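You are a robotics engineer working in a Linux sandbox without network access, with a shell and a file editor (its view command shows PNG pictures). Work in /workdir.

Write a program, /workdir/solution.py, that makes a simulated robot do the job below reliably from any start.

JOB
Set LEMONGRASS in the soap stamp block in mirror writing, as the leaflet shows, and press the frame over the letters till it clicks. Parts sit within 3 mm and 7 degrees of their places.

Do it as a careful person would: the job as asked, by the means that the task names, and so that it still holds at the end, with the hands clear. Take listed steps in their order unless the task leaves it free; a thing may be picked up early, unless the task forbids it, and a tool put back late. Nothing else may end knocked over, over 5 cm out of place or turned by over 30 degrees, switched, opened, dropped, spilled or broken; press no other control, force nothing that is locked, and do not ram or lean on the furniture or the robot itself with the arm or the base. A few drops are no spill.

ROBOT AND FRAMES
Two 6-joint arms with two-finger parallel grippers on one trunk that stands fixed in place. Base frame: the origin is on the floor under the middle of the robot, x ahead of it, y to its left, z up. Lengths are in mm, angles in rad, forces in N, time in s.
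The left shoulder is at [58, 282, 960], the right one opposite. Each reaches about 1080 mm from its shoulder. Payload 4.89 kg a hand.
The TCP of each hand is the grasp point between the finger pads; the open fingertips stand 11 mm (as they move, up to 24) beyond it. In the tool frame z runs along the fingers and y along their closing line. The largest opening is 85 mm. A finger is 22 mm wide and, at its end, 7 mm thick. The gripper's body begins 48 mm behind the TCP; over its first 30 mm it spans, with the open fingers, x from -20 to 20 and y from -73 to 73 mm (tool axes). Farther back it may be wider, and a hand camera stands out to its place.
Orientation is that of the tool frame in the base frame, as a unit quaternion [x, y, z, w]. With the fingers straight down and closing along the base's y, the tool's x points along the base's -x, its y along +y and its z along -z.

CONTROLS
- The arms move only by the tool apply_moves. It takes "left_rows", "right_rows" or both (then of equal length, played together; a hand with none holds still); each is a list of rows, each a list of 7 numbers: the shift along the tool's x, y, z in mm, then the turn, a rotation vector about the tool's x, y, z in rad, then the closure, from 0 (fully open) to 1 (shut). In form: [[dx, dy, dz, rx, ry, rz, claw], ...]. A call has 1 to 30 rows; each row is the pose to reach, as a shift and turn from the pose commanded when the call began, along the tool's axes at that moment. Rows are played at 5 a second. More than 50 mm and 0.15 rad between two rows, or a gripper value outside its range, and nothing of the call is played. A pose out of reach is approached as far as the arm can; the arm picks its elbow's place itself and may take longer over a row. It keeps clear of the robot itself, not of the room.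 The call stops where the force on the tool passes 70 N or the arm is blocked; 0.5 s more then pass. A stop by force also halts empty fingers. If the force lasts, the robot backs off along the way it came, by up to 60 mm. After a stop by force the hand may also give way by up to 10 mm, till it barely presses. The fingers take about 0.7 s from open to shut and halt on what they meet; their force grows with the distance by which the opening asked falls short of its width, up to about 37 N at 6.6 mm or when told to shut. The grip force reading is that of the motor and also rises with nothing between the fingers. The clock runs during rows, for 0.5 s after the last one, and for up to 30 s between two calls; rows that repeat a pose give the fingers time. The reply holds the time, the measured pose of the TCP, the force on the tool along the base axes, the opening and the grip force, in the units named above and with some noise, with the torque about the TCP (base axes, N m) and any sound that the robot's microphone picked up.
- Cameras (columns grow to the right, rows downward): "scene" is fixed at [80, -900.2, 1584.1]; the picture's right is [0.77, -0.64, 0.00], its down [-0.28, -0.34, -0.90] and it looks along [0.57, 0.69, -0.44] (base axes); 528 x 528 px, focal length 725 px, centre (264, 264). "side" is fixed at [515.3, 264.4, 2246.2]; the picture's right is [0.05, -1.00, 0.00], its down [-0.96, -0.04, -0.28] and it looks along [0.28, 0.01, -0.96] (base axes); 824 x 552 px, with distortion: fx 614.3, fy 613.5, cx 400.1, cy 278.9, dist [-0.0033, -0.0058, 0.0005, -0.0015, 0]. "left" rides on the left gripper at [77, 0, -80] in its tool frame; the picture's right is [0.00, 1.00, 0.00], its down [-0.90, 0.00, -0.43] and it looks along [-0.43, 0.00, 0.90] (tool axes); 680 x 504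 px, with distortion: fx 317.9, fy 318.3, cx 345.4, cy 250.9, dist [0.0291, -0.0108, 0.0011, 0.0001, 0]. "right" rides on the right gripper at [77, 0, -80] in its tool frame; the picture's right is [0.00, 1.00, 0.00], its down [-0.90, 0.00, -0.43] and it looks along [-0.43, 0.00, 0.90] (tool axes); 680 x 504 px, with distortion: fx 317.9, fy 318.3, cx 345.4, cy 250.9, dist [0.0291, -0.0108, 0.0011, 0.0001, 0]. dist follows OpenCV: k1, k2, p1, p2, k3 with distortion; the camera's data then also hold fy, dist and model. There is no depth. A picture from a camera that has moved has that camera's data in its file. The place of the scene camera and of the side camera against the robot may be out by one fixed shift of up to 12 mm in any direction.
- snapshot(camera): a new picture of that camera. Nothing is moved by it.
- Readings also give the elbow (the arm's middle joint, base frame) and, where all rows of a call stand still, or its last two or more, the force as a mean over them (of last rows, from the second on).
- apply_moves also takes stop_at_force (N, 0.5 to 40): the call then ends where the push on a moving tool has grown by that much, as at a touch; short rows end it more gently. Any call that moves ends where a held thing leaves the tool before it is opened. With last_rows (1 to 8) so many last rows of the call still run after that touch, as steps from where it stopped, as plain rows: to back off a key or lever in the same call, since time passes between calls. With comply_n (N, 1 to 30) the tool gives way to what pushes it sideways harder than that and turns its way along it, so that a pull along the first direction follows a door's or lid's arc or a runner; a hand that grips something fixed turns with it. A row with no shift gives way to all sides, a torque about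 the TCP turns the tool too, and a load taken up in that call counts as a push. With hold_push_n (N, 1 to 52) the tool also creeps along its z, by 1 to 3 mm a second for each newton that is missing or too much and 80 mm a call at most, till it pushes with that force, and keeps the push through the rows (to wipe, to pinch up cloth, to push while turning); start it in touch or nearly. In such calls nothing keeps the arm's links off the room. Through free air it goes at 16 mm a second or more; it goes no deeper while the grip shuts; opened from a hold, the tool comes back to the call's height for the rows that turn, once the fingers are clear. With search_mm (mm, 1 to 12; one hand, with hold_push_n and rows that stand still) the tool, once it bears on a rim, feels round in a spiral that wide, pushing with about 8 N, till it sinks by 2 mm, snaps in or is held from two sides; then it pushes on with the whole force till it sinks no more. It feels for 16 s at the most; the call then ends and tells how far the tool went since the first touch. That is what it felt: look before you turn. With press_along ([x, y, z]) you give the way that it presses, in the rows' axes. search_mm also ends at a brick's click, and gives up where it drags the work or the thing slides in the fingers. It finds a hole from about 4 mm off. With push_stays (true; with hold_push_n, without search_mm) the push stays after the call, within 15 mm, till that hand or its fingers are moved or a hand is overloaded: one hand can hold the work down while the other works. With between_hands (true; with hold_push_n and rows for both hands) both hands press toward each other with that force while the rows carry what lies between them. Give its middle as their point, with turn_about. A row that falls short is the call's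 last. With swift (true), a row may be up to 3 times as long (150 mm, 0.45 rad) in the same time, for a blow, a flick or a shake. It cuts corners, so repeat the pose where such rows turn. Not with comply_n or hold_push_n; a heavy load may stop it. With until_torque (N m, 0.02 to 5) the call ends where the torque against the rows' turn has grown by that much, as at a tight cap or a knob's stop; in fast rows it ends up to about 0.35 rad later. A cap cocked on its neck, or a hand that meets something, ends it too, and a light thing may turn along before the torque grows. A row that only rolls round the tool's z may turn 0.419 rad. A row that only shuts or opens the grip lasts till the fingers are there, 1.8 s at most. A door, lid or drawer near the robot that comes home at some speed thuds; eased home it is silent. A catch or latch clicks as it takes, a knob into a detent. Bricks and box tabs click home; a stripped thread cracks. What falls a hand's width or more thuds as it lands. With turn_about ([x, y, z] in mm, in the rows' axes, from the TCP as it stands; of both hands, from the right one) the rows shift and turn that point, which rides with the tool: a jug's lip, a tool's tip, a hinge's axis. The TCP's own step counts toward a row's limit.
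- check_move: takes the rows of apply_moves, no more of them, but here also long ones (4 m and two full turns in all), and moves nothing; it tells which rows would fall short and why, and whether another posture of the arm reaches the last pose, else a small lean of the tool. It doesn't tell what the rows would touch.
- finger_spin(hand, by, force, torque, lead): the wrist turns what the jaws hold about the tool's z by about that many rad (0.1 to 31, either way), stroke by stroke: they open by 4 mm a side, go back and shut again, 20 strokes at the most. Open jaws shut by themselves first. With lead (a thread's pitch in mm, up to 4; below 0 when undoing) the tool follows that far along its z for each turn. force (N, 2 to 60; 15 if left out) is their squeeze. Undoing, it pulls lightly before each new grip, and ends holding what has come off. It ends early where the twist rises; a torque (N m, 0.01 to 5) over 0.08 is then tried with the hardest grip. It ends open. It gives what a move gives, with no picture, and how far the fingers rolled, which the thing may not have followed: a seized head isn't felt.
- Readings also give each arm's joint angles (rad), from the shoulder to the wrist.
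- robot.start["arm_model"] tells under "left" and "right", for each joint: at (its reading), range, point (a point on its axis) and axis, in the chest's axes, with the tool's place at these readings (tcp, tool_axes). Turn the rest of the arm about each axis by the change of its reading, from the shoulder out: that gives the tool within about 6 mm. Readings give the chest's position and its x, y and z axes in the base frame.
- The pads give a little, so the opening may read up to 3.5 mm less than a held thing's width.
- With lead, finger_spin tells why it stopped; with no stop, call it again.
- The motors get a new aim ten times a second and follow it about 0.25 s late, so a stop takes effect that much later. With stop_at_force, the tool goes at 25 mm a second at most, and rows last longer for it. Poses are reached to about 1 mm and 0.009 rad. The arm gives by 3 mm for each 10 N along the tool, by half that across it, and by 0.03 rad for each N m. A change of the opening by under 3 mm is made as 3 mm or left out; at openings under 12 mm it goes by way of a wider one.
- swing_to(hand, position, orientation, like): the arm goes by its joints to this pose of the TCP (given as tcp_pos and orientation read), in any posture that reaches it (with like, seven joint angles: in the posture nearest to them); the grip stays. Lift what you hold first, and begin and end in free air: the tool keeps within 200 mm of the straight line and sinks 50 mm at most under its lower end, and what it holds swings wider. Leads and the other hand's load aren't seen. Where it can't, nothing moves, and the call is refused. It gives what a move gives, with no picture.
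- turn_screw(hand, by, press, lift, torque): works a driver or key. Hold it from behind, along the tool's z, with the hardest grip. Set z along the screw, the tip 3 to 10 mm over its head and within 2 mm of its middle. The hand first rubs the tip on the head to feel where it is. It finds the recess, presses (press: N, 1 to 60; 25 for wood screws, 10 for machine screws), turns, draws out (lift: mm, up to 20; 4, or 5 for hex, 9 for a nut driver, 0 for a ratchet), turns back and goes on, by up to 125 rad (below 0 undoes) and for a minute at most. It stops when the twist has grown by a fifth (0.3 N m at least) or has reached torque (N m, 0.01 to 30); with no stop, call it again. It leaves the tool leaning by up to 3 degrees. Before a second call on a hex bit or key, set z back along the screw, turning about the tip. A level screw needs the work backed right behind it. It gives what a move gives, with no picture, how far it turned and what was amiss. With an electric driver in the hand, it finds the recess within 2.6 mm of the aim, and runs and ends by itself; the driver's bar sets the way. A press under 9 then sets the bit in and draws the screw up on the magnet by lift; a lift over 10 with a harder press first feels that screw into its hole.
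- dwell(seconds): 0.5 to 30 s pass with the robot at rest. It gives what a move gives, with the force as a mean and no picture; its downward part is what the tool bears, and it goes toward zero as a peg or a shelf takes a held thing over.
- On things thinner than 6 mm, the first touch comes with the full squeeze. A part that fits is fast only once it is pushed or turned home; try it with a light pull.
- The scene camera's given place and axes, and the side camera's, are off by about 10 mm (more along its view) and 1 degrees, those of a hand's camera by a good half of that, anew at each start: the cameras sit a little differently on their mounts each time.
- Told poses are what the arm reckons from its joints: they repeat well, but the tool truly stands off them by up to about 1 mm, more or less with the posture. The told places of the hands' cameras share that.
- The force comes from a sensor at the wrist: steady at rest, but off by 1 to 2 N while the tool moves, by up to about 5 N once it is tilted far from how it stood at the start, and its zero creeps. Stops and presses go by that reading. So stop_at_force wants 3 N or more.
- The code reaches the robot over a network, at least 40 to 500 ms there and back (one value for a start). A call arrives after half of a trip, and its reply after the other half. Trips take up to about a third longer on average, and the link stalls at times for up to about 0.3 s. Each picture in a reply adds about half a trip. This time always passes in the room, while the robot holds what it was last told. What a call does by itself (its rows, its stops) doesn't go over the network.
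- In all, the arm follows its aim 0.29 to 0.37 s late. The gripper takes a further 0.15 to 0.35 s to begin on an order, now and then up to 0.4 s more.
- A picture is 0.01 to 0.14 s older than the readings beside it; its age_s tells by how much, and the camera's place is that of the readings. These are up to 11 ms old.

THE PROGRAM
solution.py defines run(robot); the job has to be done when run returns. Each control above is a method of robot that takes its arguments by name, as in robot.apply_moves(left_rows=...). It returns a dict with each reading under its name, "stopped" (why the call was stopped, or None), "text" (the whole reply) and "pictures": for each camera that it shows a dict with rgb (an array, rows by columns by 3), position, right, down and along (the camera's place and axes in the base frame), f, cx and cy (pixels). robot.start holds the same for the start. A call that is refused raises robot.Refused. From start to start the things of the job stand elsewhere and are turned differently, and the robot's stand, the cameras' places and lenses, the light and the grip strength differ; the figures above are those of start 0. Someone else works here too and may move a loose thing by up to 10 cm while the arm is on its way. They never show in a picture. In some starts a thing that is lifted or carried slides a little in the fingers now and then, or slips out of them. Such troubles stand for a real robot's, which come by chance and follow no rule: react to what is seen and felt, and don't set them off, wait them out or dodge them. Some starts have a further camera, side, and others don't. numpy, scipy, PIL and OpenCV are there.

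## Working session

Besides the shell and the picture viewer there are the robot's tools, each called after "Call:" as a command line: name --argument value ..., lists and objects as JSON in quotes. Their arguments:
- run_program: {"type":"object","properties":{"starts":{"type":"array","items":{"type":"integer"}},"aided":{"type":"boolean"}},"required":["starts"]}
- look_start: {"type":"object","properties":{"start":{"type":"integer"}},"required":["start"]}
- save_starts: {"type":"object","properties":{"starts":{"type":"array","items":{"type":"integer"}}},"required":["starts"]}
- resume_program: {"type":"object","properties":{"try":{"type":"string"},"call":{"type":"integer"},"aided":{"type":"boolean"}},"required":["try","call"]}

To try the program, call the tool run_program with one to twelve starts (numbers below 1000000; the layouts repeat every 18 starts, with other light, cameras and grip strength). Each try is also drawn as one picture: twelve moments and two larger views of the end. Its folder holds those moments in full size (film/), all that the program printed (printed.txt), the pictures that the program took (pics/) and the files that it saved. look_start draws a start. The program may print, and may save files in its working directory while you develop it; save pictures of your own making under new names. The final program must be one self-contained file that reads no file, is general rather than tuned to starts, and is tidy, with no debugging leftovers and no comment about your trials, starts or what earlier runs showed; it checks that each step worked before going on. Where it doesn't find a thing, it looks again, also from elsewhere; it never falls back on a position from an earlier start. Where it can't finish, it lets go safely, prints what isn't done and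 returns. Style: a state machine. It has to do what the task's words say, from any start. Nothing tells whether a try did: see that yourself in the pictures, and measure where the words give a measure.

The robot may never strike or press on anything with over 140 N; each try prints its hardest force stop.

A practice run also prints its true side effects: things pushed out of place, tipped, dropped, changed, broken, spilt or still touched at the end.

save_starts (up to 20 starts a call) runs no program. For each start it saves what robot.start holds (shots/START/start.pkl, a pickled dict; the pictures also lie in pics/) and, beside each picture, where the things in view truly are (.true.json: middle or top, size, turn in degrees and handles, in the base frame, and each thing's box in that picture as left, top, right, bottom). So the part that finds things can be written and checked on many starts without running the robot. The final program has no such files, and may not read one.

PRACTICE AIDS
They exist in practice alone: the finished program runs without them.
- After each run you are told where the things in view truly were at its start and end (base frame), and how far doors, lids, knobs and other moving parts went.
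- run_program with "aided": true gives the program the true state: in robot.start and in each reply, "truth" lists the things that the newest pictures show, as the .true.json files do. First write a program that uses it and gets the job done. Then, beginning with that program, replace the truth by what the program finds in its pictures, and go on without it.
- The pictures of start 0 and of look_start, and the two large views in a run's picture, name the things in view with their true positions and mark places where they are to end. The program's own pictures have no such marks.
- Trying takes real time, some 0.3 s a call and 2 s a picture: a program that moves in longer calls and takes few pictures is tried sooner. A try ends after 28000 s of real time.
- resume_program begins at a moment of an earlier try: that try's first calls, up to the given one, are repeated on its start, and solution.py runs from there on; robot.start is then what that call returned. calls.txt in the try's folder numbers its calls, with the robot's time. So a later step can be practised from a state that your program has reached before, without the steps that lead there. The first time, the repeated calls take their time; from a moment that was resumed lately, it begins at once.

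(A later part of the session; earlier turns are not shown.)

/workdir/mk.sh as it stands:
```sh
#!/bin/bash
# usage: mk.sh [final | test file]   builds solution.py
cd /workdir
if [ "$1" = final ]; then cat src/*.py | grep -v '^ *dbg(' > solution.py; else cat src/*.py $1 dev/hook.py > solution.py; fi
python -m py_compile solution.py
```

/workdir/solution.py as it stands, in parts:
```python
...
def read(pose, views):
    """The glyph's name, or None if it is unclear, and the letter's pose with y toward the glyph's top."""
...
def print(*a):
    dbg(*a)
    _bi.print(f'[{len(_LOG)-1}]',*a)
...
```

Call:
run_program --starts '[2001,2002,2004,2007,2008,2014]'

```text
start 2001: the program ran to its end; ended at 720 s after 366 calls; force stops 0; side effects: none; picture: runs/021_start2001/film.png
truly, at the start (base frame, mm): soap stamp block middle [831.0, -106.0, 910.0], turned -96.0 degrees; letter l middle [792.0, -313.0, 924.0], turned -93.0 degrees; letter e middle [896.0, 202.0, 911.0], turned 98.0 degrees; letter m middle [820.0, 18.0, 911.0], turned -14.0 degrees; letter o middle [854.0, 71.0, 924.0], turned -89.0 degrees; letter n middle [845.0, -361.0, 924.0], turned -93.0 degrees; letter g middle [850.0, -271.0, 924.0], turned 87.0 degrees; letter r middle [797.0, 160.0, 924.0], turned -90.0 degrees; letter a middle [794.0, -268.0, 924.0], turned -93.0 degrees; letter s middle [797.0, 115.0, 924.0], turned -90.0 degrees; letter s middle [847.0, -316.0, 924.0], turned -93.0 degrees; stamp frame middle [729.0, -85.0, 910.0], turned -85.0 degrees; brown letter holder middle [825.0, 115.0, 909.0], turned -89.0 degrees; narrow white tray middle [729.0, -85.0, 903.0], turned -85.0 degrees; letter t middle [853.0, 161.0, 924.0], turned -90.0 degrees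; letter p middle [789.0, -358.0, 924.0], turned -93.0 degrees
truly, at the end (base frame, mm): soap stamp block middle [831.0, -106.0, 910.0], turned -96.0 degrees; letter l middle [823.0, -177.0, 926.0], turned -96.0 degrees; letter e middle [825.0, -161.0, 926.0], turned -96.0 degrees; letter m middle [827.0, -145.0, 926.0], turned -96.0 degrees; letter o middle [828.0, -130.0, 926.0], turned -96.0 degrees; letter n middle [830.0, -113.0, 926.0], turned -96.0 degrees; letter g middle [832.0, -97.0, 926.0], turned -96.0 degrees; letter r middle [834.0, -82.0, 926.0], turned -96.0 degrees; letter a middle [835.0, -66.0, 926.0], turned -97.0 degrees; letter s middle [838.0, -50.0, 926.0], turned -96.0 degrees; letter s middle [839.0, -34.0, 926.0], turned -96.0 degrees; stamp frame middle [831.0, -106.0, 927.0], turned -96.0 degrees
[366] Done: LEMONGRASS is set and the frame has clicked home.
cpu 24 pics 84

start 2002: the program ran to its end; ended at 827 s after 416 calls; force stops 0; side effects: none; picture: runs/021_start2002/film.png
truly, at the start (base frame, mm): soap stamp block middle [786.0, 49.0, 910.0], turned -84.0 degrees; letter l middle [752.0, -145.0, 924.0], turned -90.0 degrees; letter e middle [698.0, 267.0, 911.0], turned -87.0 degrees; letter m middle [753.0, 228.0, 924.0], turned -94.0 degrees; letter o middle [809.0, 224.0, 924.0], turned -94.0 degrees; letter n middle [840.0, -267.0, 907.0], turned 90.0 degrees; letter g middle [808.0, -100.0, 924.0], turned 90.0 degrees; letter r middle [882.0, 321.0, 907.0], turned 179.0 degrees; letter a middle [752.0, -100.0, 924.0], turned -90.0 degrees; letter s middle [756.0, 273.0, 924.0], turned -94.0 degrees; letter s middle [673.0, -178.0, 907.0], turned -49.0 degrees; stamp frame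 middle [681.0, 75.0, 910.0], turned -87.0 degrees; letter p middle [752.0, -190.0, 924.0], turned -90.0 degrees; beige letter holder middle [780.0, -145.0, 909.0], turned -90.0 degrees; narrow white tray middle [681.0, 75.0, 903.0], turned -87.0 degrees; brown letter holder middle [784.0, 271.0, 909.0], turned -94.0 degrees
truly, at the end (base frame, mm): soap stamp block middle [786.0, 49.0, 910.0], turned -84.0 degrees; letter l middle [794.0, -23.0, 926.0], turned -84.0 degrees; letter e middle [792.0, -7.0, 926.0], turned -84.0 degrees; letter m middle [790.0, 9.0, 926.0], turned -84.0 degrees; letter o middle [788.0, 25.0, 926.0], turned -84.0 degrees; letter n middle [787.0, 41.0, 926.0], turned 96.0 degrees; letter g middle [785.0, 56.0, 926.0], turned -84.0 degrees; letter r middle [783.0, 72.0, 926.0], turned -84.0 degrees; letter a middle [782.0, 89.0, 926.0], turned -84.0 degrees; letter s middle [780.0, 105.0, 926.0], turned -84.0 degrees; letter s middle [778.0, 120.0, 926.0], turned 96.0 degrees; stamp frame middle [786.0, 49.0, 927.0], turned -84.0 degrees
[416] Done: LEMONGRASS is set and the frame has clicked home.
cpu 28 pics 100

start 2004: the program ran to its end; ended at 748 s after 363 calls; force stops 0; side effects: none; picture: runs/021_start2004/film.png
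truly, at the start (base frame, mm): soap stamp block middle [783.0, 18.0, 910.0], turned 83.0 degrees; letter l middle [764.0, -107.0, 907.0], turned -147.0 degrees; letter e middle [808.0, 215.0, 924.0], turned 90.0 degrees; letter m middle [752.0, 170.0, 924.0], turned -90.0 degrees; letter o middle [808.0, 170.0, 924.0], turned -90.0 degrees; letter n middle [795.0, -240.0, 924.0], turned -81.0 degrees; letter g middle [781.0, -152.0, 924.0], turned 99.0 degrees; letter r middle [697.0, 323.0, 911.0], turned 34.0 degrees; letter a middle [725.0, -161.0, 924.0], turned -81.0 degrees; letter s middle [752.0, 215.0, 924.0], turned -90.0 degrees; letter s middle [788.0, -196.0, 924.0], turned -81.0 degrees; stamp frame middle [660.0, 9.0, 910.0], turned -90.0 degrees; letter p middle [740.0, -249.0, 924.0], turned -81.0 degrees; beige letter holder middle [760.0, -200.0, 909.0], turned -81.0 degrees; narrow white tray middle [660.0, 9.0, 903.0], turned -90.0 degrees; brown letter holder middle [780.0, 215.0, 909.0], turned -90.0 degrees
truly, at the end (base frame, mm): soap stamp block middle [783.0, 18.0, 910.0], turned 83.0 degrees; letter l middle [791.0, 89.0, 926.0], turned 84.0 degrees; letter e middle [789.0, 74.0, 926.0], turned 83.0 degrees; letter m middle [787.0, 57.0, 926.0], turned 84.0 degrees; letter o middle [785.0, 42.0, 926.0], turned 84.0 degrees; letter n middle [783.0, 26.0, 926.0], turned 83.0 degrees; letter g middle [782.0, 10.0, 926.0], turned 84.0 degrees; letter r middle [780.0, -6.0, 926.0], turned 83.0 degrees; letter a middle [778.0, -22.0, 926.0], turned 84.0 degrees; letter s middle [776.0, -38.0, 926.0], turned 84.0 degrees; letter s middle [775.0, -54.0, 926.0], turned 84.0 degrees; stamp frame middle [783.0, 18.0, 927.0], turned -96.0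 degrees
[363] Done: LEMONGRASS is set and the frame has clicked home.
cpu 25 pics 83

start 2007: the program ran to its end; ended at 770 s after 390 calls; force stops 0; side effects: none; picture: runs/021_start2007/film.png
truly, at the start (base frame, mm): soap stamp block middle [749.0, -85.0, 910.0], turned -87.0 degrees; letter l middle [692.0, -281.0, 924.0], turned -90.0 degrees; letter e middle [758.0, 115.0, 924.0], turned 90.0 degrees; letter m middle [674.0, 225.0, 907.0], turned -132.0 degrees; letter o middle [758.0, 70.0, 924.0], turned -90.0 degrees; letter n middle [818.0, -352.0, 907.0], turned 43.0 degrees; letter g middle [748.0, -236.0, 924.0], turned 90.0 degrees; letter r middle [777.0, 228.0, 907.0], turned -109.0 degrees; letter a middle [692.0, -236.0, 924.0], turned -90.0 degrees; letter s middle [702.0, 115.0, 924.0], turned -90.0 degrees; letter s middle [748.0, -281.0, 924.0], turned -90.0 degrees; stamp frame middle [617.0, -29.0, 910.0], turned -90.0 degrees; narrow white tray middle [617.0, -29.0, 903.0], turned -90.0 degrees; letter p middle [692.0, -326.0, 924.0], turned -90.0 degrees; beige letter holder middle [720.0, -281.0, 909.0], turned -90.0 degrees
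truly, at the end (base frame, mm): soap stamp block middle [749.0, -85.0, 910.0], turned -87.0 degrees; letter l middle [753.0, -156.0, 926.0], turned -87.0 degrees; letter e middle [752.0, -140.0, 926.0], turned -87.0 degrees; letter m middle [751.0, -124.0, 926.0], turned -87.0 degrees; letter o middle [751.0, -109.0, 926.0], turned -87.0 degrees; letter n middle [750.0, -93.0, 926.0], turned 93.0 degrees; letter g middle [749.0, -77.0, 926.0], turned -87.0 degrees; letter r middle [748.0, -61.0, 926.0], turned -87.0 degrees; letter a middle [747.0, -44.0, 926.0], turned -87.0 degrees; letter s middle [746.0, -29.0, 926.0], turned -87.0 degrees; letter s middle [746.0, -13.0, 926.0], turned -87.0 degrees; stamp frame middle [749.0, -85.0, 927.0], turned -87.0 degrees; letter p middle [692.0, -326.0, 924.0], turned -90.0 degrees
[390] Done: LEMONGRASS is set and the frame has clicked home.
cpu 26 pics 90

start 2008: the program ran to its end; ended at 731 s after 316 calls; force stops 0; side effects: none; picture: runs/021_start2008/film.png
truly, at the start (base frame, mm): soap stamp block middle [837.0, -51.0, 910.0], turned -84.0 degrees; letter l middle [766.0, -242.0, 924.0], turned -89.0 degrees; letter e middle [852.0, 169.0, 924.0], turned 92.0 degrees; letter m middle [798.0, 122.0, 924.0], turned -88.0 degrees; letter o middle [854.0, 124.0, 924.0], turned -88.0 degrees; letter n middle [824.0, -285.0, 924.0], turned -89.0 degrees; letter g middle [821.0, -195.0, 924.0], turned 91.0 degrees; letter r middle [769.0, 86.0, 914.0], turned 72.0 degrees; letter a middle [765.0, -197.0, 924.0], turned -89.0 degrees; letter s middle [796.0, 167.0, 924.0], turned -88.0 degrees; letter s middle [822.0, -240.0, 924.0], turned -89.0 degrees; stamp frame middle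 [735.0, -40.0, 910.0], turned -90.0 degrees; brown letter holder middle [824.0, 168.0, 909.0], turned -88.0 degrees; letter t middle [850.0, 214.0, 924.0], turned -88.0 degrees
truly, at the end (base frame, mm): soap stamp block middle [837.0, -52.0, 910.0], turned -84.0 degrees; letter l middle [845.0, -123.0, 926.0], turned -83.0 degrees; letter e middle [843.0, -107.0, 926.0], turned -83.0 degrees; letter m middle [842.0, -91.0, 926.0], turned -84.0 degrees; letter o middle [840.0, -76.0, 926.0], turned -83.0 degrees; letter n middle [838.0, -59.0, 926.0], turned -84.0 degrees; letter g middle [836.0, -43.0, 926.0], turned -84.0 degrees; letter r middle [834.0, -27.0, 926.0], turned -84.0 degrees; letter a middle [832.0, -12.0, 926.0], turned -84.0 degrees; letter s middle [831.0, 4.0, 926.0], turned -84.0 degrees; letter s middle [829.0, 20.0, 926.0], turned -83.0 degrees; stamp frame middle [837.0, -52.0, 927.0], turned -84.0 degrees
[316] Done: LEMONGRASS is set and the frame has clicked home.
cpu 21 pics 69

start 2014: the program ran to its end; ended at 730 s after 368 calls; force stops 0; side effects: none; picture: runs/021_start2014/film.png
truly, at the start (base frame, mm): soap stamp block middle [788.0, -38.0, 910.0], turned -89.0 degrees; letter l middle [738.0, -236.0, 924.0], turned -93.0 degrees; letter e middle [775.0, 158.0, 924.0], turned 91.0 degrees; letter m middle [720.0, 112.0, 924.0], turned -89.0 degrees; letter o middle [776.0, 113.0, 924.0], turned -89.0 degrees; letter n middle [860.0, -292.0, 911.0], turned 79.0 degrees; letter g middle [797.0, -194.0, 924.0], turned 87.0 degrees; letter r middle [718.0, 202.0, 924.0], turned -89.0 degrees; letter a middle [824.0, -320.0, 914.0], turned -96.0 degrees; letter s middle [719.0, 157.0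, 924.0], turned -89.0 degrees; letter s middle [739.0, -354.0, 907.0], turned 29.0 degrees; stamp frame middle [705.0, -44.0, 910.0], turned -89.0 degrees; letter p middle [736.0, -281.0, 924.0], turned -93.0 degrees; beige letter holder middle [766.0, -238.0, 909.0], turned -93.0 degrees; narrow white tray middle [705.0, -44.0, 903.0], turned -89.0 degrees; brown letter holder middle [747.0, 157.0, 909.0], turned -89.0 degrees
truly, at the end (base frame, mm): soap stamp block middle [788.0, -38.0, 910.0], turned -89.0 degrees; letter l middle [789.0, -110.0, 926.0], turned -89.0 degrees; letter e middle [789.0, -94.0, 926.0], turned -90.0 degrees; letter m middle [789.0, -78.0, 926.0], turned -89.0 degrees; letter o middle [788.0, -62.0, 926.0], turned -89.0 degrees; letter n middle [788.0, -46.0, 926.0], turned -89.0 degrees; letter g middle [788.0, -30.0, 926.0], turned -89.0 degrees; letter r middle [788.0, -14.0, 926.0], turned -89.0 degrees; letter a middle [788.0, 2.0, 926.0], turned -89.0 degrees; letter s middle [788.0, 18.0, 926.0], turned -89.0 degrees; letter s middle [787.0, 34.0, 926.0], turned 91.0 degrees; stamp frame middle [788.0, -38.0, 927.0], turned -89.0 degrees
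[368] Done: LEMONGRASS is set and the frame has clicked home.
cpu 25 pics 85
```

```bash
cd /workdir && ./mk.sh final && wc -l solution.py && awk 'length>120{print FNR": "length}' solution.py; grep -n -i "dbg\|debug\|pickle\|open(\|truth\|trial\|start [0-9]" solution.py; python - <<'E'
import ast,re,collections
src=open('/workdir/solution.py').read();t=ast.parse(src)
loads=collections.Counter(n.id for n in ast.walk(t) if isinstance(n,ast.Name) and isinstance(n.ctx,ast.Load))
attrs=collections.Counter(n.attr for n in ast.walk(t) if isinstance(n,ast.Attribute) and isinstance(n.ctx,ast.Load))
for n in t.body:
    if isinstance(n,(ast.FunctionDef,ast.ClassDef)) and not loads[n.name]: print('unused def',n.name)
    if isinstance(n,ast.Assign):
        for m in ast.walk(n):
            if isinstance(m,ast.Name) and isinstance(m.ctx,ast.Store) and not loads[m.id]: print('unused const',m.id)
    if isinstance(n,(ast.Import,ast.ImportFrom)):
        for a in n.names:
            if not loads[a.asname or a.name]: print('unused import',a.name)
    if isinstance(n,ast.ClassDef):
        for m in n.body:
            if isinstance(m,ast.FunctionDef) and not attrs[m.name] and not m.name.startswith('__') and not attrs[m.name.upper()]: print('unused method',n.name,m.name)
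for n in ast.walk(t):
    if isinstance(n,ast.Attribute) and isinstance(n.ctx,ast.Store) and not attrs[n.attr]: print('unread attr',n.attr,n.lineno)
    if isinstance(n,ast.FunctionDef):
        L={m.id for m in ast.walk(n) if isinstance(m,ast.Name) and isinstance(m.ctx,ast.Load)}
        for m in ast.walk(n):
            if isinstance(m,ast.Name) and isinstance(m.ctx,ast.Store) and m.id not in L and m.id!='_': print('unused local',n.name,m.id)
        for a in n.args.args:
            if a.arg not in L and a.arg!='self': print('unused arg',n.name,a.arg)
lines=src.split('\n')
for i,l in enumerate(lines):
    if l.startswith('# ----'): print(i+1,sum(1 for k in (1,2,3) if all(not lines[i-j] for j in range(1,k+1))),sum(1 for k in (1,2,3) if all(not lines[i+j] for j in range(1,k+1))),l[66:])
E
sed -n '/^class State/,/def path/p' solution.py
```

```text
1750 solution.py
unused method Arm force
unused def run
unused arg viewpoint arm
24 2 2  poses
101 1 1  the hand
144 2 2  the parts
262 2 2  arms
425 2 2  pictures
643 3 2  finding the parts
839 1 1  finding and reading the letters
975 1 1  keeping clear
1025 2 1  choosing grips and places
1222 1 2  the job
class State(Enum):
    SURVEY = auto()
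    CALIBRATE = auto()
    TAKE_STOCK = auto()
    CHOOSE = auto()
    PICK_LETTER = auto()
    SET_DOWN = auto()
    PUSH_OUT = auto()
    SEAT_LETTER = auto()
    CHECK_ROW = auto()
    PICK_FRAME = auto()
    FIT_FRAME = auto()
    PRESS_FRAME = auto()
    CHECK_STAMP = auto()
    RECOVER = auto()
    GIVE_UP = auto()
    DONE = auto()


MOST_TROUBLES, MOST_MOVES, MOST_PRESS_ROUNDS = 14, 70, 3
SURVEY_STANDS = [(590, 1200), (540, 1230), (630, 1210), (560, 1160)]
CALIBRATION_LOOKS = [(-90, -5, 230), (-45, 15, 240), (0, -15, 220), (40, 5, 180), (85, 5, 230)]
NUDGES = [(0, 0), (-1.2, 0), (0, 1.3), (0, -1.3), (1.2, 0)]
PRESS_PLACES, PRESS_FORCES = (0, 50, -50), (25, 38, 52)


class Job:
    """Each state is a method of the same name that does its step, checks it and names the next state."""

    def __init__(self, robot):
        self.link = Link(robot)
        self.arms = [Arm(self.link, name) for name in ("left", "right")]
        self.bench = Bench()
        self.views = []
        self.letter = self.move = self.push = None
        self.holding = self.row_checked = self.frame_lifted = False
        self.troubles = self.moves = self.press_rounds = self.attempt = self.letters_set = 0

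    def run(self):
        state = State.SURVEY
        while state is not State.DONE:
            try:
                state = getattr(self, state.name.lower())()
            except Trouble as trouble:
                print(f"{state.name}: {trouble}")
                self.troubles += 1
                if state is State.GIVE_UP:
                    return
                state = State.RECOVER if self.troubles <= MOST_TROUBLES else State.GIVE_UP

    # ------------------------------------------------------------ moving and looking

    def path(self, arm, goal):
```

```bash
cd /workdir && cat mk.sh && wc -l src/*.py solution.py && grep -n "\.force\b\|def force\|viewpoint" src/*.py dev/hook.py
```

```text
#!/bin/bash
# usage: mk.sh [final | test file]   builds solution.py
cd /workdir
if [ "$1" = final ]; then cat src/*.py | grep -v '^ *dbg(' > solution.py; else cat src/*.py $1 dev/hook.py > solution.py; fi
python -m py_compile solution.py
   100 src/a_head.py
   161 src/b_parts.py
   163 src/c_arm.py
   217 src/d_vision.py
   197 src/e_find.py
   136 src/f_letters.py
   247 src/g_plan.py
   546 src/h_job.py
  1750 solution.py
  3517 total
src/c_arm.py:36:    def force(self):
src/g_plan.py:46:def viewpoint(arm, target, yaw, lean, distance):
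src/h_job.py:82:            pose = viewpoint(arm, target, yaw, lean + more_lean, distance + farther)
src/h_job.py:258:        dbg("take", arm.width, move.width, untwist(inverse(tool) @ arm.pose)[:3], arm.force)
src/h_job.py:298:        dbg("down", untwist(inverse(move.goal) @ pose)[:3], arm.force, self.link.reading["stopped"])
src/h_job.py:392:        dbg("lands", touched, untwist(inverse(tool) @ arm.pose)[:3], arm.force)
src/h_job.py:488:                    dbg("press", force, untwist(inverse(tool) @ arm.pose)[:3], arm.force, self.link.clicked)
```

```bash
cd /workdir && sed -n 1,620p solution.py
```

```text
"""Set LEMONGRASS in the soap stamp block, in mirror writing, and click the frame over it.

All things are found with the hand cameras by fitting box models to the edges in the pictures.
Lengths are in mm, and a pose is a 4 x 4 matrix in the base frame unless its name says otherwise.
"""
from copy import copy
from dataclasses import dataclass, field
from enum import Enum, auto
from functools import cached_property, lru_cache
from itertools import islice, product

import cv2
import numpy as np
from scipy.spatial.transform import Rotation

WORD = "LEMONGRASS"
X, Y, Z = np.eye(3)


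class Trouble(Exception):
    """A step did not work; the things have to be looked at anew."""


# ---------------------------------------------------------------- poses


def shift(x=0.0, y=0.0, z=0.0):
    pose = np.eye(4)
    pose[:3, 3] = x, y, z
    return pose


def turn(axis, degrees):
    return twist(np.r_[0, 0, 0, np.radians(degrees) * np.asarray(axis)])


def twist(six):
    """The pose made of a shift and a rotation vector."""
    pose = shift(*six[:3])
    pose[:3, :3] = cv2.Rodrigues(np.asarray(six[3:], float))[0]
    return pose


def untwist(pose):
    return np.r_[pose[:3, 3], Rotation.from_matrix(pose[:3, :3]).as_rotvec()]


def inverse(pose):
    back = np.eye(4)
    back[:3, :3] = pose[:3, :3].T
    back[:3, 3] = -pose[:3, :3].T @ pose[:3, 3]
    return back


def carry(pose, points):
    return np.asarray(points, float) @ pose[:3, :3].T + pose[:3, 3]


def raised(pose, height):
    return shift(z=height) @ pose


def heading(vector):
    return np.degrees(np.arctan2(vector[1], vector[0]))


def angle(a, b):
    return np.degrees(np.arccos(np.clip(np.dot(a, b), -1, 1)))


def unit(vectors):
    return vectors / np.maximum(np.linalg.norm(vectors, axis=-1, keepdims=True), 1e-9)


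def apart(a, b):
    """How far two poses lie from each other, in mm and in degrees."""
    six = untwist(inverse(a) @ b)
    return np.linalg.norm(six[:3]), np.degrees(np.linalg.norm(six[3:]))


def box(x, y, z):
    """Lower and upper corner of a box; a single number is a size that is centred on 0."""
    return np.array([(-s / 2, s / 2) if np.isscalar(s) else s for s in (x, y, z)], float).T


def corners(a_box):
    return np.array(list(product(*a_box.T)))


def cuboids(boxes):
    """Boxes as matrices that map the cube from -1 to 1 onto them, so that poses can carry them."""
    return np.array([shift(*(low + high) / 2) @ np.diag([*(high - low) / 2, 1]) for low, high in boxes])


def grown(boxes, margin):
    return np.asarray(boxes) + np.array([[-margin], [margin]])


DOWN = turn(Y, 180)

# ---------------------------------------------------------------- the hand

OPEN_WIDTH = 85.0
PAD_HALF = 11.0
PLAY = 4.5


def tip_length(width):
    """How far the fingertips stand beyond the TCP at this opening."""
    return -33.0 + np.sqrt(57.0 ** 2 - (width / 2 - 6.0) ** 2)


def finger_boxes(width):
    """Pad, back and knuckle of both fingers, in the tool frame."""
    tip, half = tip_length(width), width / 2
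    boxes = []
    for side in (-1, 1):
        boxes += [box(2 * PAD_HALF, sorted((side * half, side * (half + 7))), (tip - 38, tip)),
                  box(18, sorted((side * (half + 6), side * (half + 14))), (tip - 42, tip - 6)),
                  box(29, sorted((side * (half + 1), side * (half + 34))), (tip - 62, tip - 38))]
    return boxes


@lru_cache(maxsize=None)
def hand_solids(width):
    """The hand with its camera, in the tool frame; the parts far from the tips have wider margins."""
    fingers = [grown(a_box, margin) for a_box, margin in zip(finger_boxes(width), (0, 0.5, 2) * 2)]
    body = grown([box(40, 146, (-90, -40)), box(76, 76, (-200, -88)), box((-55, -30), 38, (-126, -86)),
                  box((30, 85), 38, (-125, -95))], 3)
    camera = shift(77, 0, -80) @ turn(Y, -25.5) @ cuboids([box(28, 44, (-36, 0))])
    return np.vstack([cuboids([*fingers, *body]), camera])


def pad_solids(width):
    """The pads as they bite on a part of this width."""
    return hand_solids(width - 3)[[0, 3]]


def gripping_solids(width):
    """The room that the hand needs to shut on a part of this width and to let go of it."""
    return np.vstack([pad_solids(width), hand_solids(width + PLAY)])


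# ---------------------------------------------------------------- the parts


class Model:
    """A part made of boxes of one material, with points along their edges; covers hide edges."""

    def __init__(self, material, step, boxes, covers=()):
        self.material, self.boxes = material, np.array(boxes)
        self.solid = np.array([*boxes, *covers])
        points, ways = [], []
        for (low, high), axis in product(self.boxes, range(3)):
            count = int((high[axis] - low[axis]) / step + 0.5)
            others = [(axis + 1) % 3, (axis + 2) % 3]
            for first, second in product((low, high), repeat=2):
                edge = np.zeros((count, 3))
                edge[:, axis] = low[axis] + (high[axis] - low[axis]) * (np.arange(count) + 0.5) / max(count, 1)
                edge[:, others] = first[others[0]], second[others[1]]
                points.append(edge)
                ways.append(np.tile(np.eye(3)[axis], (count, 1)))
        self.points, self.ways = np.vstack(points), np.vstack(ways)
        self.cuboids = cuboids(self.solid)


TABLE_GUESS = 900.0

# A letter's origin is under its peg; x runs along the row and y to the top of the glyph.
PEG_TOP, FLANGE_TOP, BODY_TOP, GLYPH_TOP = 7.5, 10.5, 25.3, 27.6
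LETTER_MIDDLE = shift(z=14)
LETTER = Model("black", 1.5,
               [box(9.4, 13.7, (0, PEG_TOP)), box(14.6, 23.7, (PEG_TOP, FLANGE_TOP)),
                box(14.6, 17.7, (FLANGE_TOP, BODY_TOP))],
               [box(11.5, 15.5, (BODY_TOP, GLYPH_TOP))])

# The ways in which a letter rests on a level top, with its middle over the origin.
UPRIGHT = np.eye(4)
FLAT = shift(z=7.3) @ turn(Y, 90) @ inverse(LETTER_MIDDLE)
ON_EDGE = shift(z=10.9) @ turn(X, 101.5) @ inverse(LETTER_MIDDLE)


def arc(x, y, wide, high, first, last):
    angles = np.radians(np.linspace(first, last, 16))
    return list(zip(x + wide * np.cos(angles), y + high * np.sin(angles)))


# The strokes of the glyphs as they print; on a letter they are mirrored.
STROKE_WIDTH = 2.9
STROKES = {
    "A": [[(-5, -6.5), (0, 6.5), (5, -6.5)], [(-3.3, -2.5), (3.3, -2.5)]],
    "E": [[(4.3, 6.5), (-4, 6.5), (-4, -6.5), (4.3, -6.5)], [(-4, 0), (2.5, 0)]],
    "G": [arc(0, 0, 4.8, 6.5, 46, 350) + [(0.7, -1.2)]],
    "L": [[(-4, 6.5), (-4, -6.5), (4.3, -6.5)]],
    "M": [[(-4.9, -6.5), (-4.9, 6.5), (0, -1.8), (4.9, 6.5), (4.9, -6.5)]],
    "N": [[(-4.4, -6.5), (-4.4, 6.5), (4.4, -6.5), (4.4, 6.5)]],
    "O": [arc(0, 0, 4.8, 6.5, 0, 360)],
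    "P": [[(-4, -6.5), (-4, 6.5), *arc(0.6, 2.75, 3.7, 3.75, 90, -90), (-4, -1)]],
    "R": [[(-4, -6.5), (-4, 6.5), *arc(0.8, 3, 3.6, 3.5, 90, -90), (-4, -0.5)], [(0, -0.5), (4.5, -6.5)]],
    "S": [arc(0, 3.25, 4.1, 3.25, 10, 270) + arc(0, -3.25, 4.1, 3.25, 90, -170)],
    "T": [[(-4.7, 6.5), (4.7, 6.5)], [(0, 6.5), (0, -6.5)]],
}

# The block's origin is the middle of its top, with the red stripe toward -y and the first socket toward +x.
PITCH, BLOCK_HEIGHT = 16.0, 20.0
BLOCK_BOX = box(200, 56, (-BLOCK_HEIGHT, 0))
STRIPE = Model("red", 1.7, [box(199.8, (-27, -22), (-0.1, 0))])

# The frame's origin is the middle of its underside; it lies on the floor of its tray.
FRAME_HEIGHT, FRAME_WIDTH, TRAY_FLOOR = 12.3, 38.0, 4.0
LONG_BARS = (-18.9, -9.9), (9.9, 18.9)
FRAME = Model("shaded teal", 3.0,
              [box(185.7, y, (5, FRAME_HEIGHT)) for y in LONG_BARS]
              + [box(x, 37.8, (1, FRAME_HEIGHT)) for x in ((-92.85, -80.45), (80.45, 92.85))])
TRAY_BOX = box(214, 74, (-TRAY_FLOOR, 3.5))

# A holder's origin is the middle of its top.
HOLDER_HEIGHT = 18.0
HOLDER = Model("wood", 4.0, [box(140, 110, (-HOLDER_HEIGHT, 0))])
HOLDER_SLOTS = list(product((-45, 0, 45), (-28, 28)))

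# The leaflet's origin is the middle of its foot; it leans back toward +y and has three teal prints in a row.
LEAFLET = turn(X, 61) @ cuboids([box(436, (-10, 312), (-150, 4))])
PRINT_HEIGHT, PRINT_SETBACK, PRINT_SPAN = 66.0, 30.0, 264.0
BEHIND_LEAFLET = cuboids([box(1600, (55, 500), (0, 70)), box(1600, (170, 500), (0, 260))])


def socket(index):
    """Pose of a seated letter in the block's frame."""
    return shift(PITCH * ((len(WORD) - 1) / 2 - index), 0, -PEG_TOP)


@lru_cache(maxsize=None)
def row_model(count):
    """The first letters of the word as one bar, in the block's frame."""
    boxes = LETTER.solid[1:] + socket(0)[:3, 3]
    boxes[:, 0, 0] -= PITCH * (count - 1)
    return Model("black", 2.0, boxes[:2], boxes[2:])


class Faces:
    """Two opposite faces by which a part can be held; the wider boxes have to stay clear of the pads."""

    def __init__(self, axis, a_box, wider=(), merit=0.0):
        self.closing, self.merit = np.eye(3)[axis], merit
        self.middle, self.width = a_box.mean(0), np.ptp(a_box[:, axis])
        self.wider = cuboids(wider) if len(wider) else np.zeros((0, 4, 4))
        steps = [[self.middle[axis]] if index == axis else np.arange(low + 0.5, high, 1.0)
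                 for index, (low, high) in enumerate(a_box.T)]
        self.points = np.array(list(product(*steps)))


PEG, FLANGE, BODY = LETTER.boxes
HEAD_AND_FOOT = Faces(1, BODY, [FLANGE])
LETTER_FACES = [HEAD_AND_FOOT, Faces(0, box(14.6, 17.7, (PEG_TOP, BODY_TOP))),
                Faces(2, box(9.4, 13.7, (0, GLYPH_TOP)), merit=-0.7),
                Faces(1, FLANGE, merit=-0.4), Faces(1, PEG, [FLANGE], merit=-0.4)]
FRAME_SIDES = Faces(1, box(60, FRAME_WIDTH, (4.5, FRAME_HEIGHT)))
FRAME_BARS = [Faces(1, box(60, y, (6.5, FRAME_HEIGHT))) for y in LONG_BARS]


# ---------------------------------------------------------------- arms


class Arm:
    """One arm: where it can reach, and how it is moved."""

    def __init__(self, link, name):
        self.link, self.name = link, name
        self.side = 1 if name == "left" else -1
        self.closure = 0.0
        self.camera_error = np.eye(4)
        self.calibrated = False
        model = link.start["arm_model"][name]
        point, axis = np.array(model["point"]), np.array(model["axis"])
        self.base = point[0] + link.start["chest position"]
        self.upper = np.linalg.norm(np.cross(point[3] - point[1], axis[1]))
        self.fore = np.linalg.norm(np.cross(point[4] - point[3], axis[1]))
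        self.offset = abs((point[6] - point[0]) @ axis[1])
        self.wrist = abs((point[6] - point[5]) @ axis[5])
        self.hand = abs((model["tcp"] - point[5]) @ axis[6])
        self.limits = np.delete(model["range"], 2, axis=0) + (0.08, -0.08)
        self.limits[4] = 0.35, np.pi - 0.35
        self.rest = shift(400, 480 * self.side, 1190) @ DOWN

    @property
    def pose(self):
        pose = shift(*self.link.reading[self.name + "_tcp_pos"])
        pose[:3, :3] = Rotation.from_quat(self.link.reading[self.name + "_orientation"]).as_matrix()
        return pose

    @property
    def width(self):
        return self.link.reading[self.name + "_width"]

    @property
    def force(self):
        return np.array(self.link.reading[self.name + "_ft_force"])

    def posture(self, pose, spare=0.0):
        """Joint angles for a tool pose and points on the wrist and forearm; None if a joint has less to spare."""
        flip = np.array([1, -self.side, 1])
        tool_x, tool_z = pose[:3, 0] * flip, pose[:3, 2] * flip
        third = (pose[:3, 3] - self.base) * flip - self.hand * tool_z
        radius = np.hypot(third[0], third[1])
        if radius < 2 * self.offset:
            return None
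        pan = np.arctan2(third[1], third[0]) - np.arcsin(self.offset / radius)
        out, across = np.array([np.cos(pan), np.sin(pan), 0]), np.array([-np.sin(pan), np.cos(pan), 0])
        pitch = np.arctan2(-tool_z @ out, -tool_z[2])
        stub = np.cos(pitch) * out - np.sin(pitch) * Z
        second = third - self.wrist * stub
        ahead, up = second @ out, second[2]
        cosine = (ahead ** 2 + up ** 2 - self.upper ** 2 - self.fore ** 2) / (2 * self.upper * self.fore)
        if abs(cosine) >= 0.99 - spare / 3:
            return None
        elbow = np.arccos(cosine)
        lift = np.arctan2(ahead, up) - np.arctan2(self.fore * np.sin(elbow), self.upper + self.fore * cosine)
        bend = np.arccos(tool_z @ across)
        rolled = np.sin(bend) * across + np.cos(bend) * (np.sin(pitch) * out + np.cos(pitch) * Z)
        roll = np.arctan2(tool_x @ rolled, -tool_x @ stub)
        joints = np.array([pan, lift, elbow, lift + elbow - pitch, bend, roll])
        if (joints < self.limits[:, 0] + spare).any() or (joints > self.limits[:, 1] - spare).any():
            return None
        first = second - self.offset * across
        knee = self.upper * (np.sin(lift) * out + np.cos(lift) * Z)
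        points = np.array([third, second, first, 0.7 * first + 0.3 * knee]) * flip + self.base
        return joints, points

    def attitude(self, joints):
        """The tool's orientation at these joint angles."""
        pan, lift, elbow, nod, bend, roll = joints
        pose = (turn(Z, np.degrees(pan)) @ turn(Y, np.degrees(lift + elbow - nod))
                @ turn(X, 90 - np.degrees(bend)) @ DOWN @ turn(Z, np.degrees(roll)))
        flip = np.diag([1, -self.side, 1, 1])
        return flip @ pose @ flip

    def line(self, start, goal):
        """Poses along a straight line, turning the way that the joints allow; None if there is none."""
        ends = [self.posture(start), self.posture(goal)]
        if ends[0] is None or ends[1] is None:
            return None
        first, last = ends[0][0], ends[1][0]
        distance, degrees = apart(start, goal)
        if degrees < 20 and abs(last[5] - first[5]) < 2:
            return straight(start, goal, 30)
        count = int(max(distance / 30, np.linalg.norm(self.turns(last - first)) / 0.12)) + 1
        shares = np.arange(1, count + 1) / count
        return [shift(*start[:3, 3] + share * (goal[:3, 3] - start[:3, 3]))
                @ self.attitude(first + share * (last - first)) for share in shares]

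    @staticmethod
    def turns(change):
        return abs(change[0]) + abs(change[5]), change[1] + change[2] - change[3], change[4]

    def play(self, poses, settle=1, **options):
        """Move through the poses; tells whether the call was stopped."""
        origin = inverse(self.pose)
        rows = [[*map(float, untwist(origin @ pose)), self.closure] for pose in poses]
        rows += rows[-1:] * settle
        return bool(self.link.act({self.name + "_rows": rows, **options})["stopped"])

    def follow(self, poses):
        """Move through free air."""
        while poses:
            part, poses = poses[:20], poses[20:]
            stopped = self.play(part)
            distance, degrees = apart(self.pose, part[-1])
            if stopped or distance > 6 or degrees > 3:
                raise Trouble(f"the {self.name} arm did not get where it was sent: {self.link.reading['stopped']}")

    def glide(self, goal):
        self.follow(straight(self.pose, goal, 20))

    def feel(self, goal, force):
        """Move toward the goal, slowly at the end; tells whether something was touched on the way."""
        poses = straight(self.pose, goal, 1.0)
        slow = max(len(poses) - 13, 0)
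        poses = poses[:slow][::-1][::max(5, slow // 14 + 1)][::-1] + poses[slow:][::-2][::-1]
        return self.play(poses, settle=2, stop_at_force=force)

    def press(self, force):
        """Push straight down with this force for a moment."""
        self.play([self.pose] * 8, hold_push_n=force, press_along=[*map(float, -self.pose[2, :3])])

    def rise(self, height):
        """Go straight up; after a push, a part of the way only takes the strain off the arm."""
        self.play(straight(self.pose, raised(self.pose, height), 6))

    def set_width(self, width):
        """Open or shut the fingers, with the arm at rest."""
        self.closure = float(np.clip(1 - width / OPEN_WIDTH, 0, 1))
        self.play([self.pose], settle=3)

    def look(self):
        picture = self.link.robot.snapshot(camera=self.name)["pictures"][self.name]
        return View(self, picture)


def straight(start, goal, step):
    """Poses from start to goal, evenly spaced."""
    six = untwist(inverse(start) @ goal)
    count = int(max(np.linalg.norm(six[:3]) / step, np.linalg.norm(six[3:]) / 0.1)) + 1
    return [start @ twist(six * (index + 1) / count) for index in range(count)]


class Link:
    """The robot with its newest readings, and whether a click has been heard."""

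    def __init__(self, robot):
        self.robot = robot
        self.start = self.reading = robot.start
        self.clicked = False

    def act(self, arguments):
        try:
            self.reading = self.robot.apply_moves(**arguments)
        except self.robot.Refused as refusal:
            raise Trouble(f"a move was refused: {refusal}") from refusal
        sounds = self.reading["text"].partition("heard")[2]
        self.clicked = self.clicked or "snap" in sounds or "click" in sounds
        return self.reading


# ---------------------------------------------------------------- pictures


def teal(red, green, blue):
    return 2.5 * (np.minimum(green, 2 * blue - green) - red)


# For each material, a measure that is high on it and low around it; the table top has the colour 1, 1, 1.
TONES = {
    "red": lambda red, green, blue: 1.5 * (red - 2 * green + blue),
    "teal": teal,
    "shaded teal": lambda red, green, blue: 0.7 * teal(red, green, blue) / (green + 0.08),
    "wood": lambda red, green, blue: 1.5 * (red - blue) / (red + blue + 0.2),
    "black": lambda red, green, blue: 1 - 1.5 * np.maximum(red, green) + 0.5 * np.minimum(red, blue),
    "gold": lambda red, green, blue: red + green - 1.3 * blue,
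}


class View:
    """A hand camera's picture with the camera's geometry."""

    def __init__(self, arm, picture):
        self.arm, self.tool, self.width, self.rgb = arm, arm.pose, arm.width, np.ascontiguousarray(picture["rgb"])
        left, _, right = np.linalg.svd(np.array([picture["right"], picture["down"], picture["along"]]).T)
        self.told = shift(*picture["position"])
        self.told[:3, :3] = left @ right
        self.focal = np.array([picture["f"], picture.get("fy", picture["f"])])
        self.centre = np.array([picture["cx"], picture["cy"]])
        self.distortion = np.array(picture.get("dist", np.zeros(5)), float)
        coarse = self.rgb[::4, ::4].reshape(-1, 3).astype(np.float32)
        grey = coarse[coarse.min(1) > 0.7 * coarse.max(1)]
        bright = grey[grey[:, 1] >= np.percentile(grey[:, 1], 55)] if len(grey) > 50 else coarse
        self.white = np.maximum(np.median(bright, axis=0), 1)
        self.open_areas = {}

    @property
    def camera(self):
        return self.told @ self.arm.camera_error

    @cached_property
    def ink(self):
        """Where the picture is as dark as a letter, with the glyphs filled in."""
        darkness = cv2.morphologyEx(cv2.blur(self.tone("black"), (2, 2)), cv2.MORPH_CLOSE, np.ones((11, 11)))
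        return (darkness > 0.62).astype(np.uint8)

    def tone(self, material, pixels=None):
        """How much these pixels, or else all of them, look like a material."""
        if material == "ink":
            return sample(self.ink, pixels)
        colours = self.rgb if pixels is None else sample(self.rgb, pixels)
        return TONES[material](*np.moveaxis(colours / self.white, -1, 0))

    def project(self, points):
        local = carry(inverse(self.camera), points)
        depth = np.maximum(local[..., 2], 1.0)
        x, y = np.clip(local[..., 0] / depth, -1.6, 1.6), np.clip(local[..., 1] / depth, -1.6, 1.6)
        k1, k2, p1, p2, k3 = self.distortion
        square = x * x + y * y
        gain = 1 + square * (k1 + square * (k2 + square * k3))
        bent = np.stack([x * gain + 2 * p1 * x * y + p2 * (square + 2 * x * x),
                         y * gain + 2 * p2 * x * y + p1 * (square + 2 * y * y)], -1)
        return bent * self.focal + self.centre

    def ground(self, pixels, height):
        """Where the rays through these pixels meet a level plane."""
        plain = (np.reshape(pixels, (-1, 1, 2)) - self.centre) / self.focal
        plain = cv2.undistortPoints(plain, np.eye(3), self.distortion)[:, 0]
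        camera = self.camera
        rays = np.c_[plain, np.ones(len(plain))] @ camera[:3, :3].T
        return camera[:3, 3] + rays * ((height - camera[2, 3]) / np.minimum(rays[:, 2], -0.05))[:, None]

    def open_area(self):
        """For each pixel, how far it lies from the fingers and from the picture's border."""
        area = np.ones(self.rgb.shape[:2], np.uint8)
        half, tip = self.width / 2, tip_length(self.width)
        pieces = [corners(a_box) for a_box in finger_boxes(self.width)] + [corners(box(60, 72, (-70, -53)))]
        for side in (-1, 1):
            knuckle = box(39, sorted((side * (half + 1), side * (half + 30))), (tip - 58, tip - 44))
            root = box(39, sorted((side * 8, side * 62)), (-70, -66))
            pieces.append(np.vstack([corners(knuckle), corners(root)]))
        for piece in pieces:
            pixels = self.project(carry(self.tool, piece))
            cv2.fillConvexPoly(area, cv2.convexHull(np.round(pixels).astype(np.int32)), 0)
        area[[0, -1]] = area[:, [0, -1]] = 0
        return cv2.distanceTransform(area, cv2.DIST_L2, 3).clip(0, 255).round().astype(np.uint8)

    def margin(self, pixels):
        """How safely these pixels show the scene; the fingers' place is less sure before the calibration."""
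        calibrated = self.arm.calibrated
        if calibrated not in self.open_areas:
            self.open_areas = {calibrated: self.open_area()}
        return sample(self.open_areas[calibrated], pixels) - (1.0 if calibrated else 20.0)

    def sees(self, points, margin=3):
        return self.margin(self.project(points)) > margin


def sample(image, pixels):
    """Values of a picture at places between the pixels."""
    pixels = np.asarray(pixels, np.float32)
    grid = pixels.reshape(len(pixels), -1, 2)
    if not grid.size:
        return np.zeros(pixels.shape[:-1] + image.shape[2:], np.float32)
    values = cv2.remap(image, grid, None, cv2.INTER_LINEAR, borderMode=cv2.BORDER_REPLICATE)
    return values.reshape(pixels.shape[:-1] + image.shape[2:])


def first_hit(origin, rays, boxes):
    """For each ray, the multiple of it at which it first meets one of the boxes."""
    slopes = 1 / np.where(abs(rays) < 1e-9, 1e-9, rays)[:, None]
    lows, highs = (boxes[:, 0] - origin) * slopes, (boxes[:, 1] - origin) * slopes
    near, far = np.minimum(lows, highs).max(-1), np.maximum(lows, highs).min(-1)
    return np.where((near < far) & (near > 0), near, np.inf).min(1)


def outline(model, pose, view, others=()):
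    """Visible points of a part's outline: in space, in the picture, and the outward direction there."""
    camera = view.camera[:3, 3]
    eye = carry(inverse(pose), camera)
    rays = model.points - eye
    sideways = 0.25 * unit(np.cross(rays, model.ways))
    one, other = (np.isfinite(first_hit(eye, rays + way * sideways, model.solid)) for way in (1, -1))
    keep = one != other
    keep[keep] = first_hit(eye, rays[keep], model.solid) > 0.99
    outward = np.where(one[:, None], -sideways, sideways)[keep] @ pose[:3, :3].T
    points, ways = carry(pose, model.points[keep]), model.ways[keep] @ pose[:3, :3].T
    pixels = view.project(points)
    normals = unit((view.project(points + 0.1 * ways) - pixels)[:, ::-1] * (1, -1))
    normals *= np.sign(((view.project(points + outward) - pixels) * normals).sum(1))[:, None]
    keep = view.margin(pixels) > 1.5
    for boxes, place in others:
        back = inverse(place)
        eye = carry(back, camera)
        keep &= first_hit(eye, carry(back, points + 2 * outward) - eye, boxes) > 0.99
    return points[keep], pixels[keep], normals[keep]


def edge_offsets(view, material, pixels, normals, reach):
    """How far along each normal the material's tone falls most steeply, and how steeply."""
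    steps = np.arange(-reach - 1, reach + 1.1, 0.5)
    line = pixels[:, None] + normals[:, None] * steps[:, None]
    along = (normals[:, ::-1] * (1, -1))[:, None]
    profile = sum(view.tone(material, line + way * along) for way in (-1, 0, 1)) / 3
    fall, steps = profile[:, :-4] - profile[:, 4:], steps[2:-2]
    best = (fall * np.exp(-0.3 * (steps / reach) ** 2)).argmax(1).clip(1, len(steps) - 2)
    rows = np.arange(len(best))
    before, peak, after = fall[rows, best - 1], fall[rows, best], fall[rows, best + 1]
    fine = (0.5 * (before - after) / np.minimum(before - 2 * peak + after, -1e-6)).clip(-1, 1)
    return steps[best] + 0.5 * fine, np.where(peak >= np.maximum(before, after) - 0.01, peak, 0)


class Fit:
    """A part's pose as it is fitted, held by a spread (mm and degrees) along the axes of a frame."""

    def __init__(self, models, pose, spread, axes=None, others=()):
        self.models = models if isinstance(models, list) else [models]
        self.first, self.others = pose, others
        self.axes = shift(*pose[:3, 3]) if axes is None else axes
        self.stiffness = 1 / np.maximum(np.r_[spread[:3], np.radians(spread[3:])], 1e-6) ** 2
        self.change = np.zeros(6)
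        self.score, self.count = 0.0, 0

    @property
    def pose(self):
        return self.axes @ twist(self.change) @ inverse(self.axes) @ self.first


CAMERA_STIFFNESS = 1 / np.r_[5, 5, 5, 0.015, 0.015, 0.015] ** 2
EDGE_CONTRAST = 0.06


def adjust(fits, views, reaches, camera_of=None):
    """Move the parts, and one arm's camera if given, till their outlines lie on the pictures' edges."""
    size = 6 * len(fits)
    for reach in reaches:
        matrix, vector = np.zeros((size + 6, size + 6)), np.zeros(size + 6)
        for index, fit in enumerate(fits):
            columns = np.r_[6 * index:6 * index + 6, size:size + 6]
            pose, good, fit.count = fit.pose, 0, 0
            for view, model in product(views, fit.models):
                points, pixels, normals = outline(model, pose, view, fit.others)
                if len(points) < 3:
                    continue
                offsets, falls = edge_offsets(view, model.material, pixels, normals, reach)
                slopes = np.stack([((view.project(points + 0.1 * way) - pixels) * normals).sum(1) * 10
                                   for way in (X, Y, Z)], 1)
                rows = np.hstack([leverage(fit.axes @ shift(*fit.change[:3]), points, slopes),
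                                  -leverage(view.camera, points, slopes)])
                weights = (falls > EDGE_CONTRAST) / (1 + (offsets / (0.3 * reach)) ** 2) / (0.35 * reach) ** 2
                matrix[np.ix_(columns, columns)] += rows.T @ (rows * weights[:, None])
                vector[columns] += rows.T @ (weights * offsets)
                good += ((falls > EDGE_CONTRAST) * np.exp(-0.5 * (offsets / 0.9) ** 2)).sum()
                fit.count += len(points)
            fit.score = good / max(fit.count, 1)
            matrix[columns[:6], columns[:6]] += fit.stiffness
            vector[columns[:6]] -= fit.stiffness * fit.change
```

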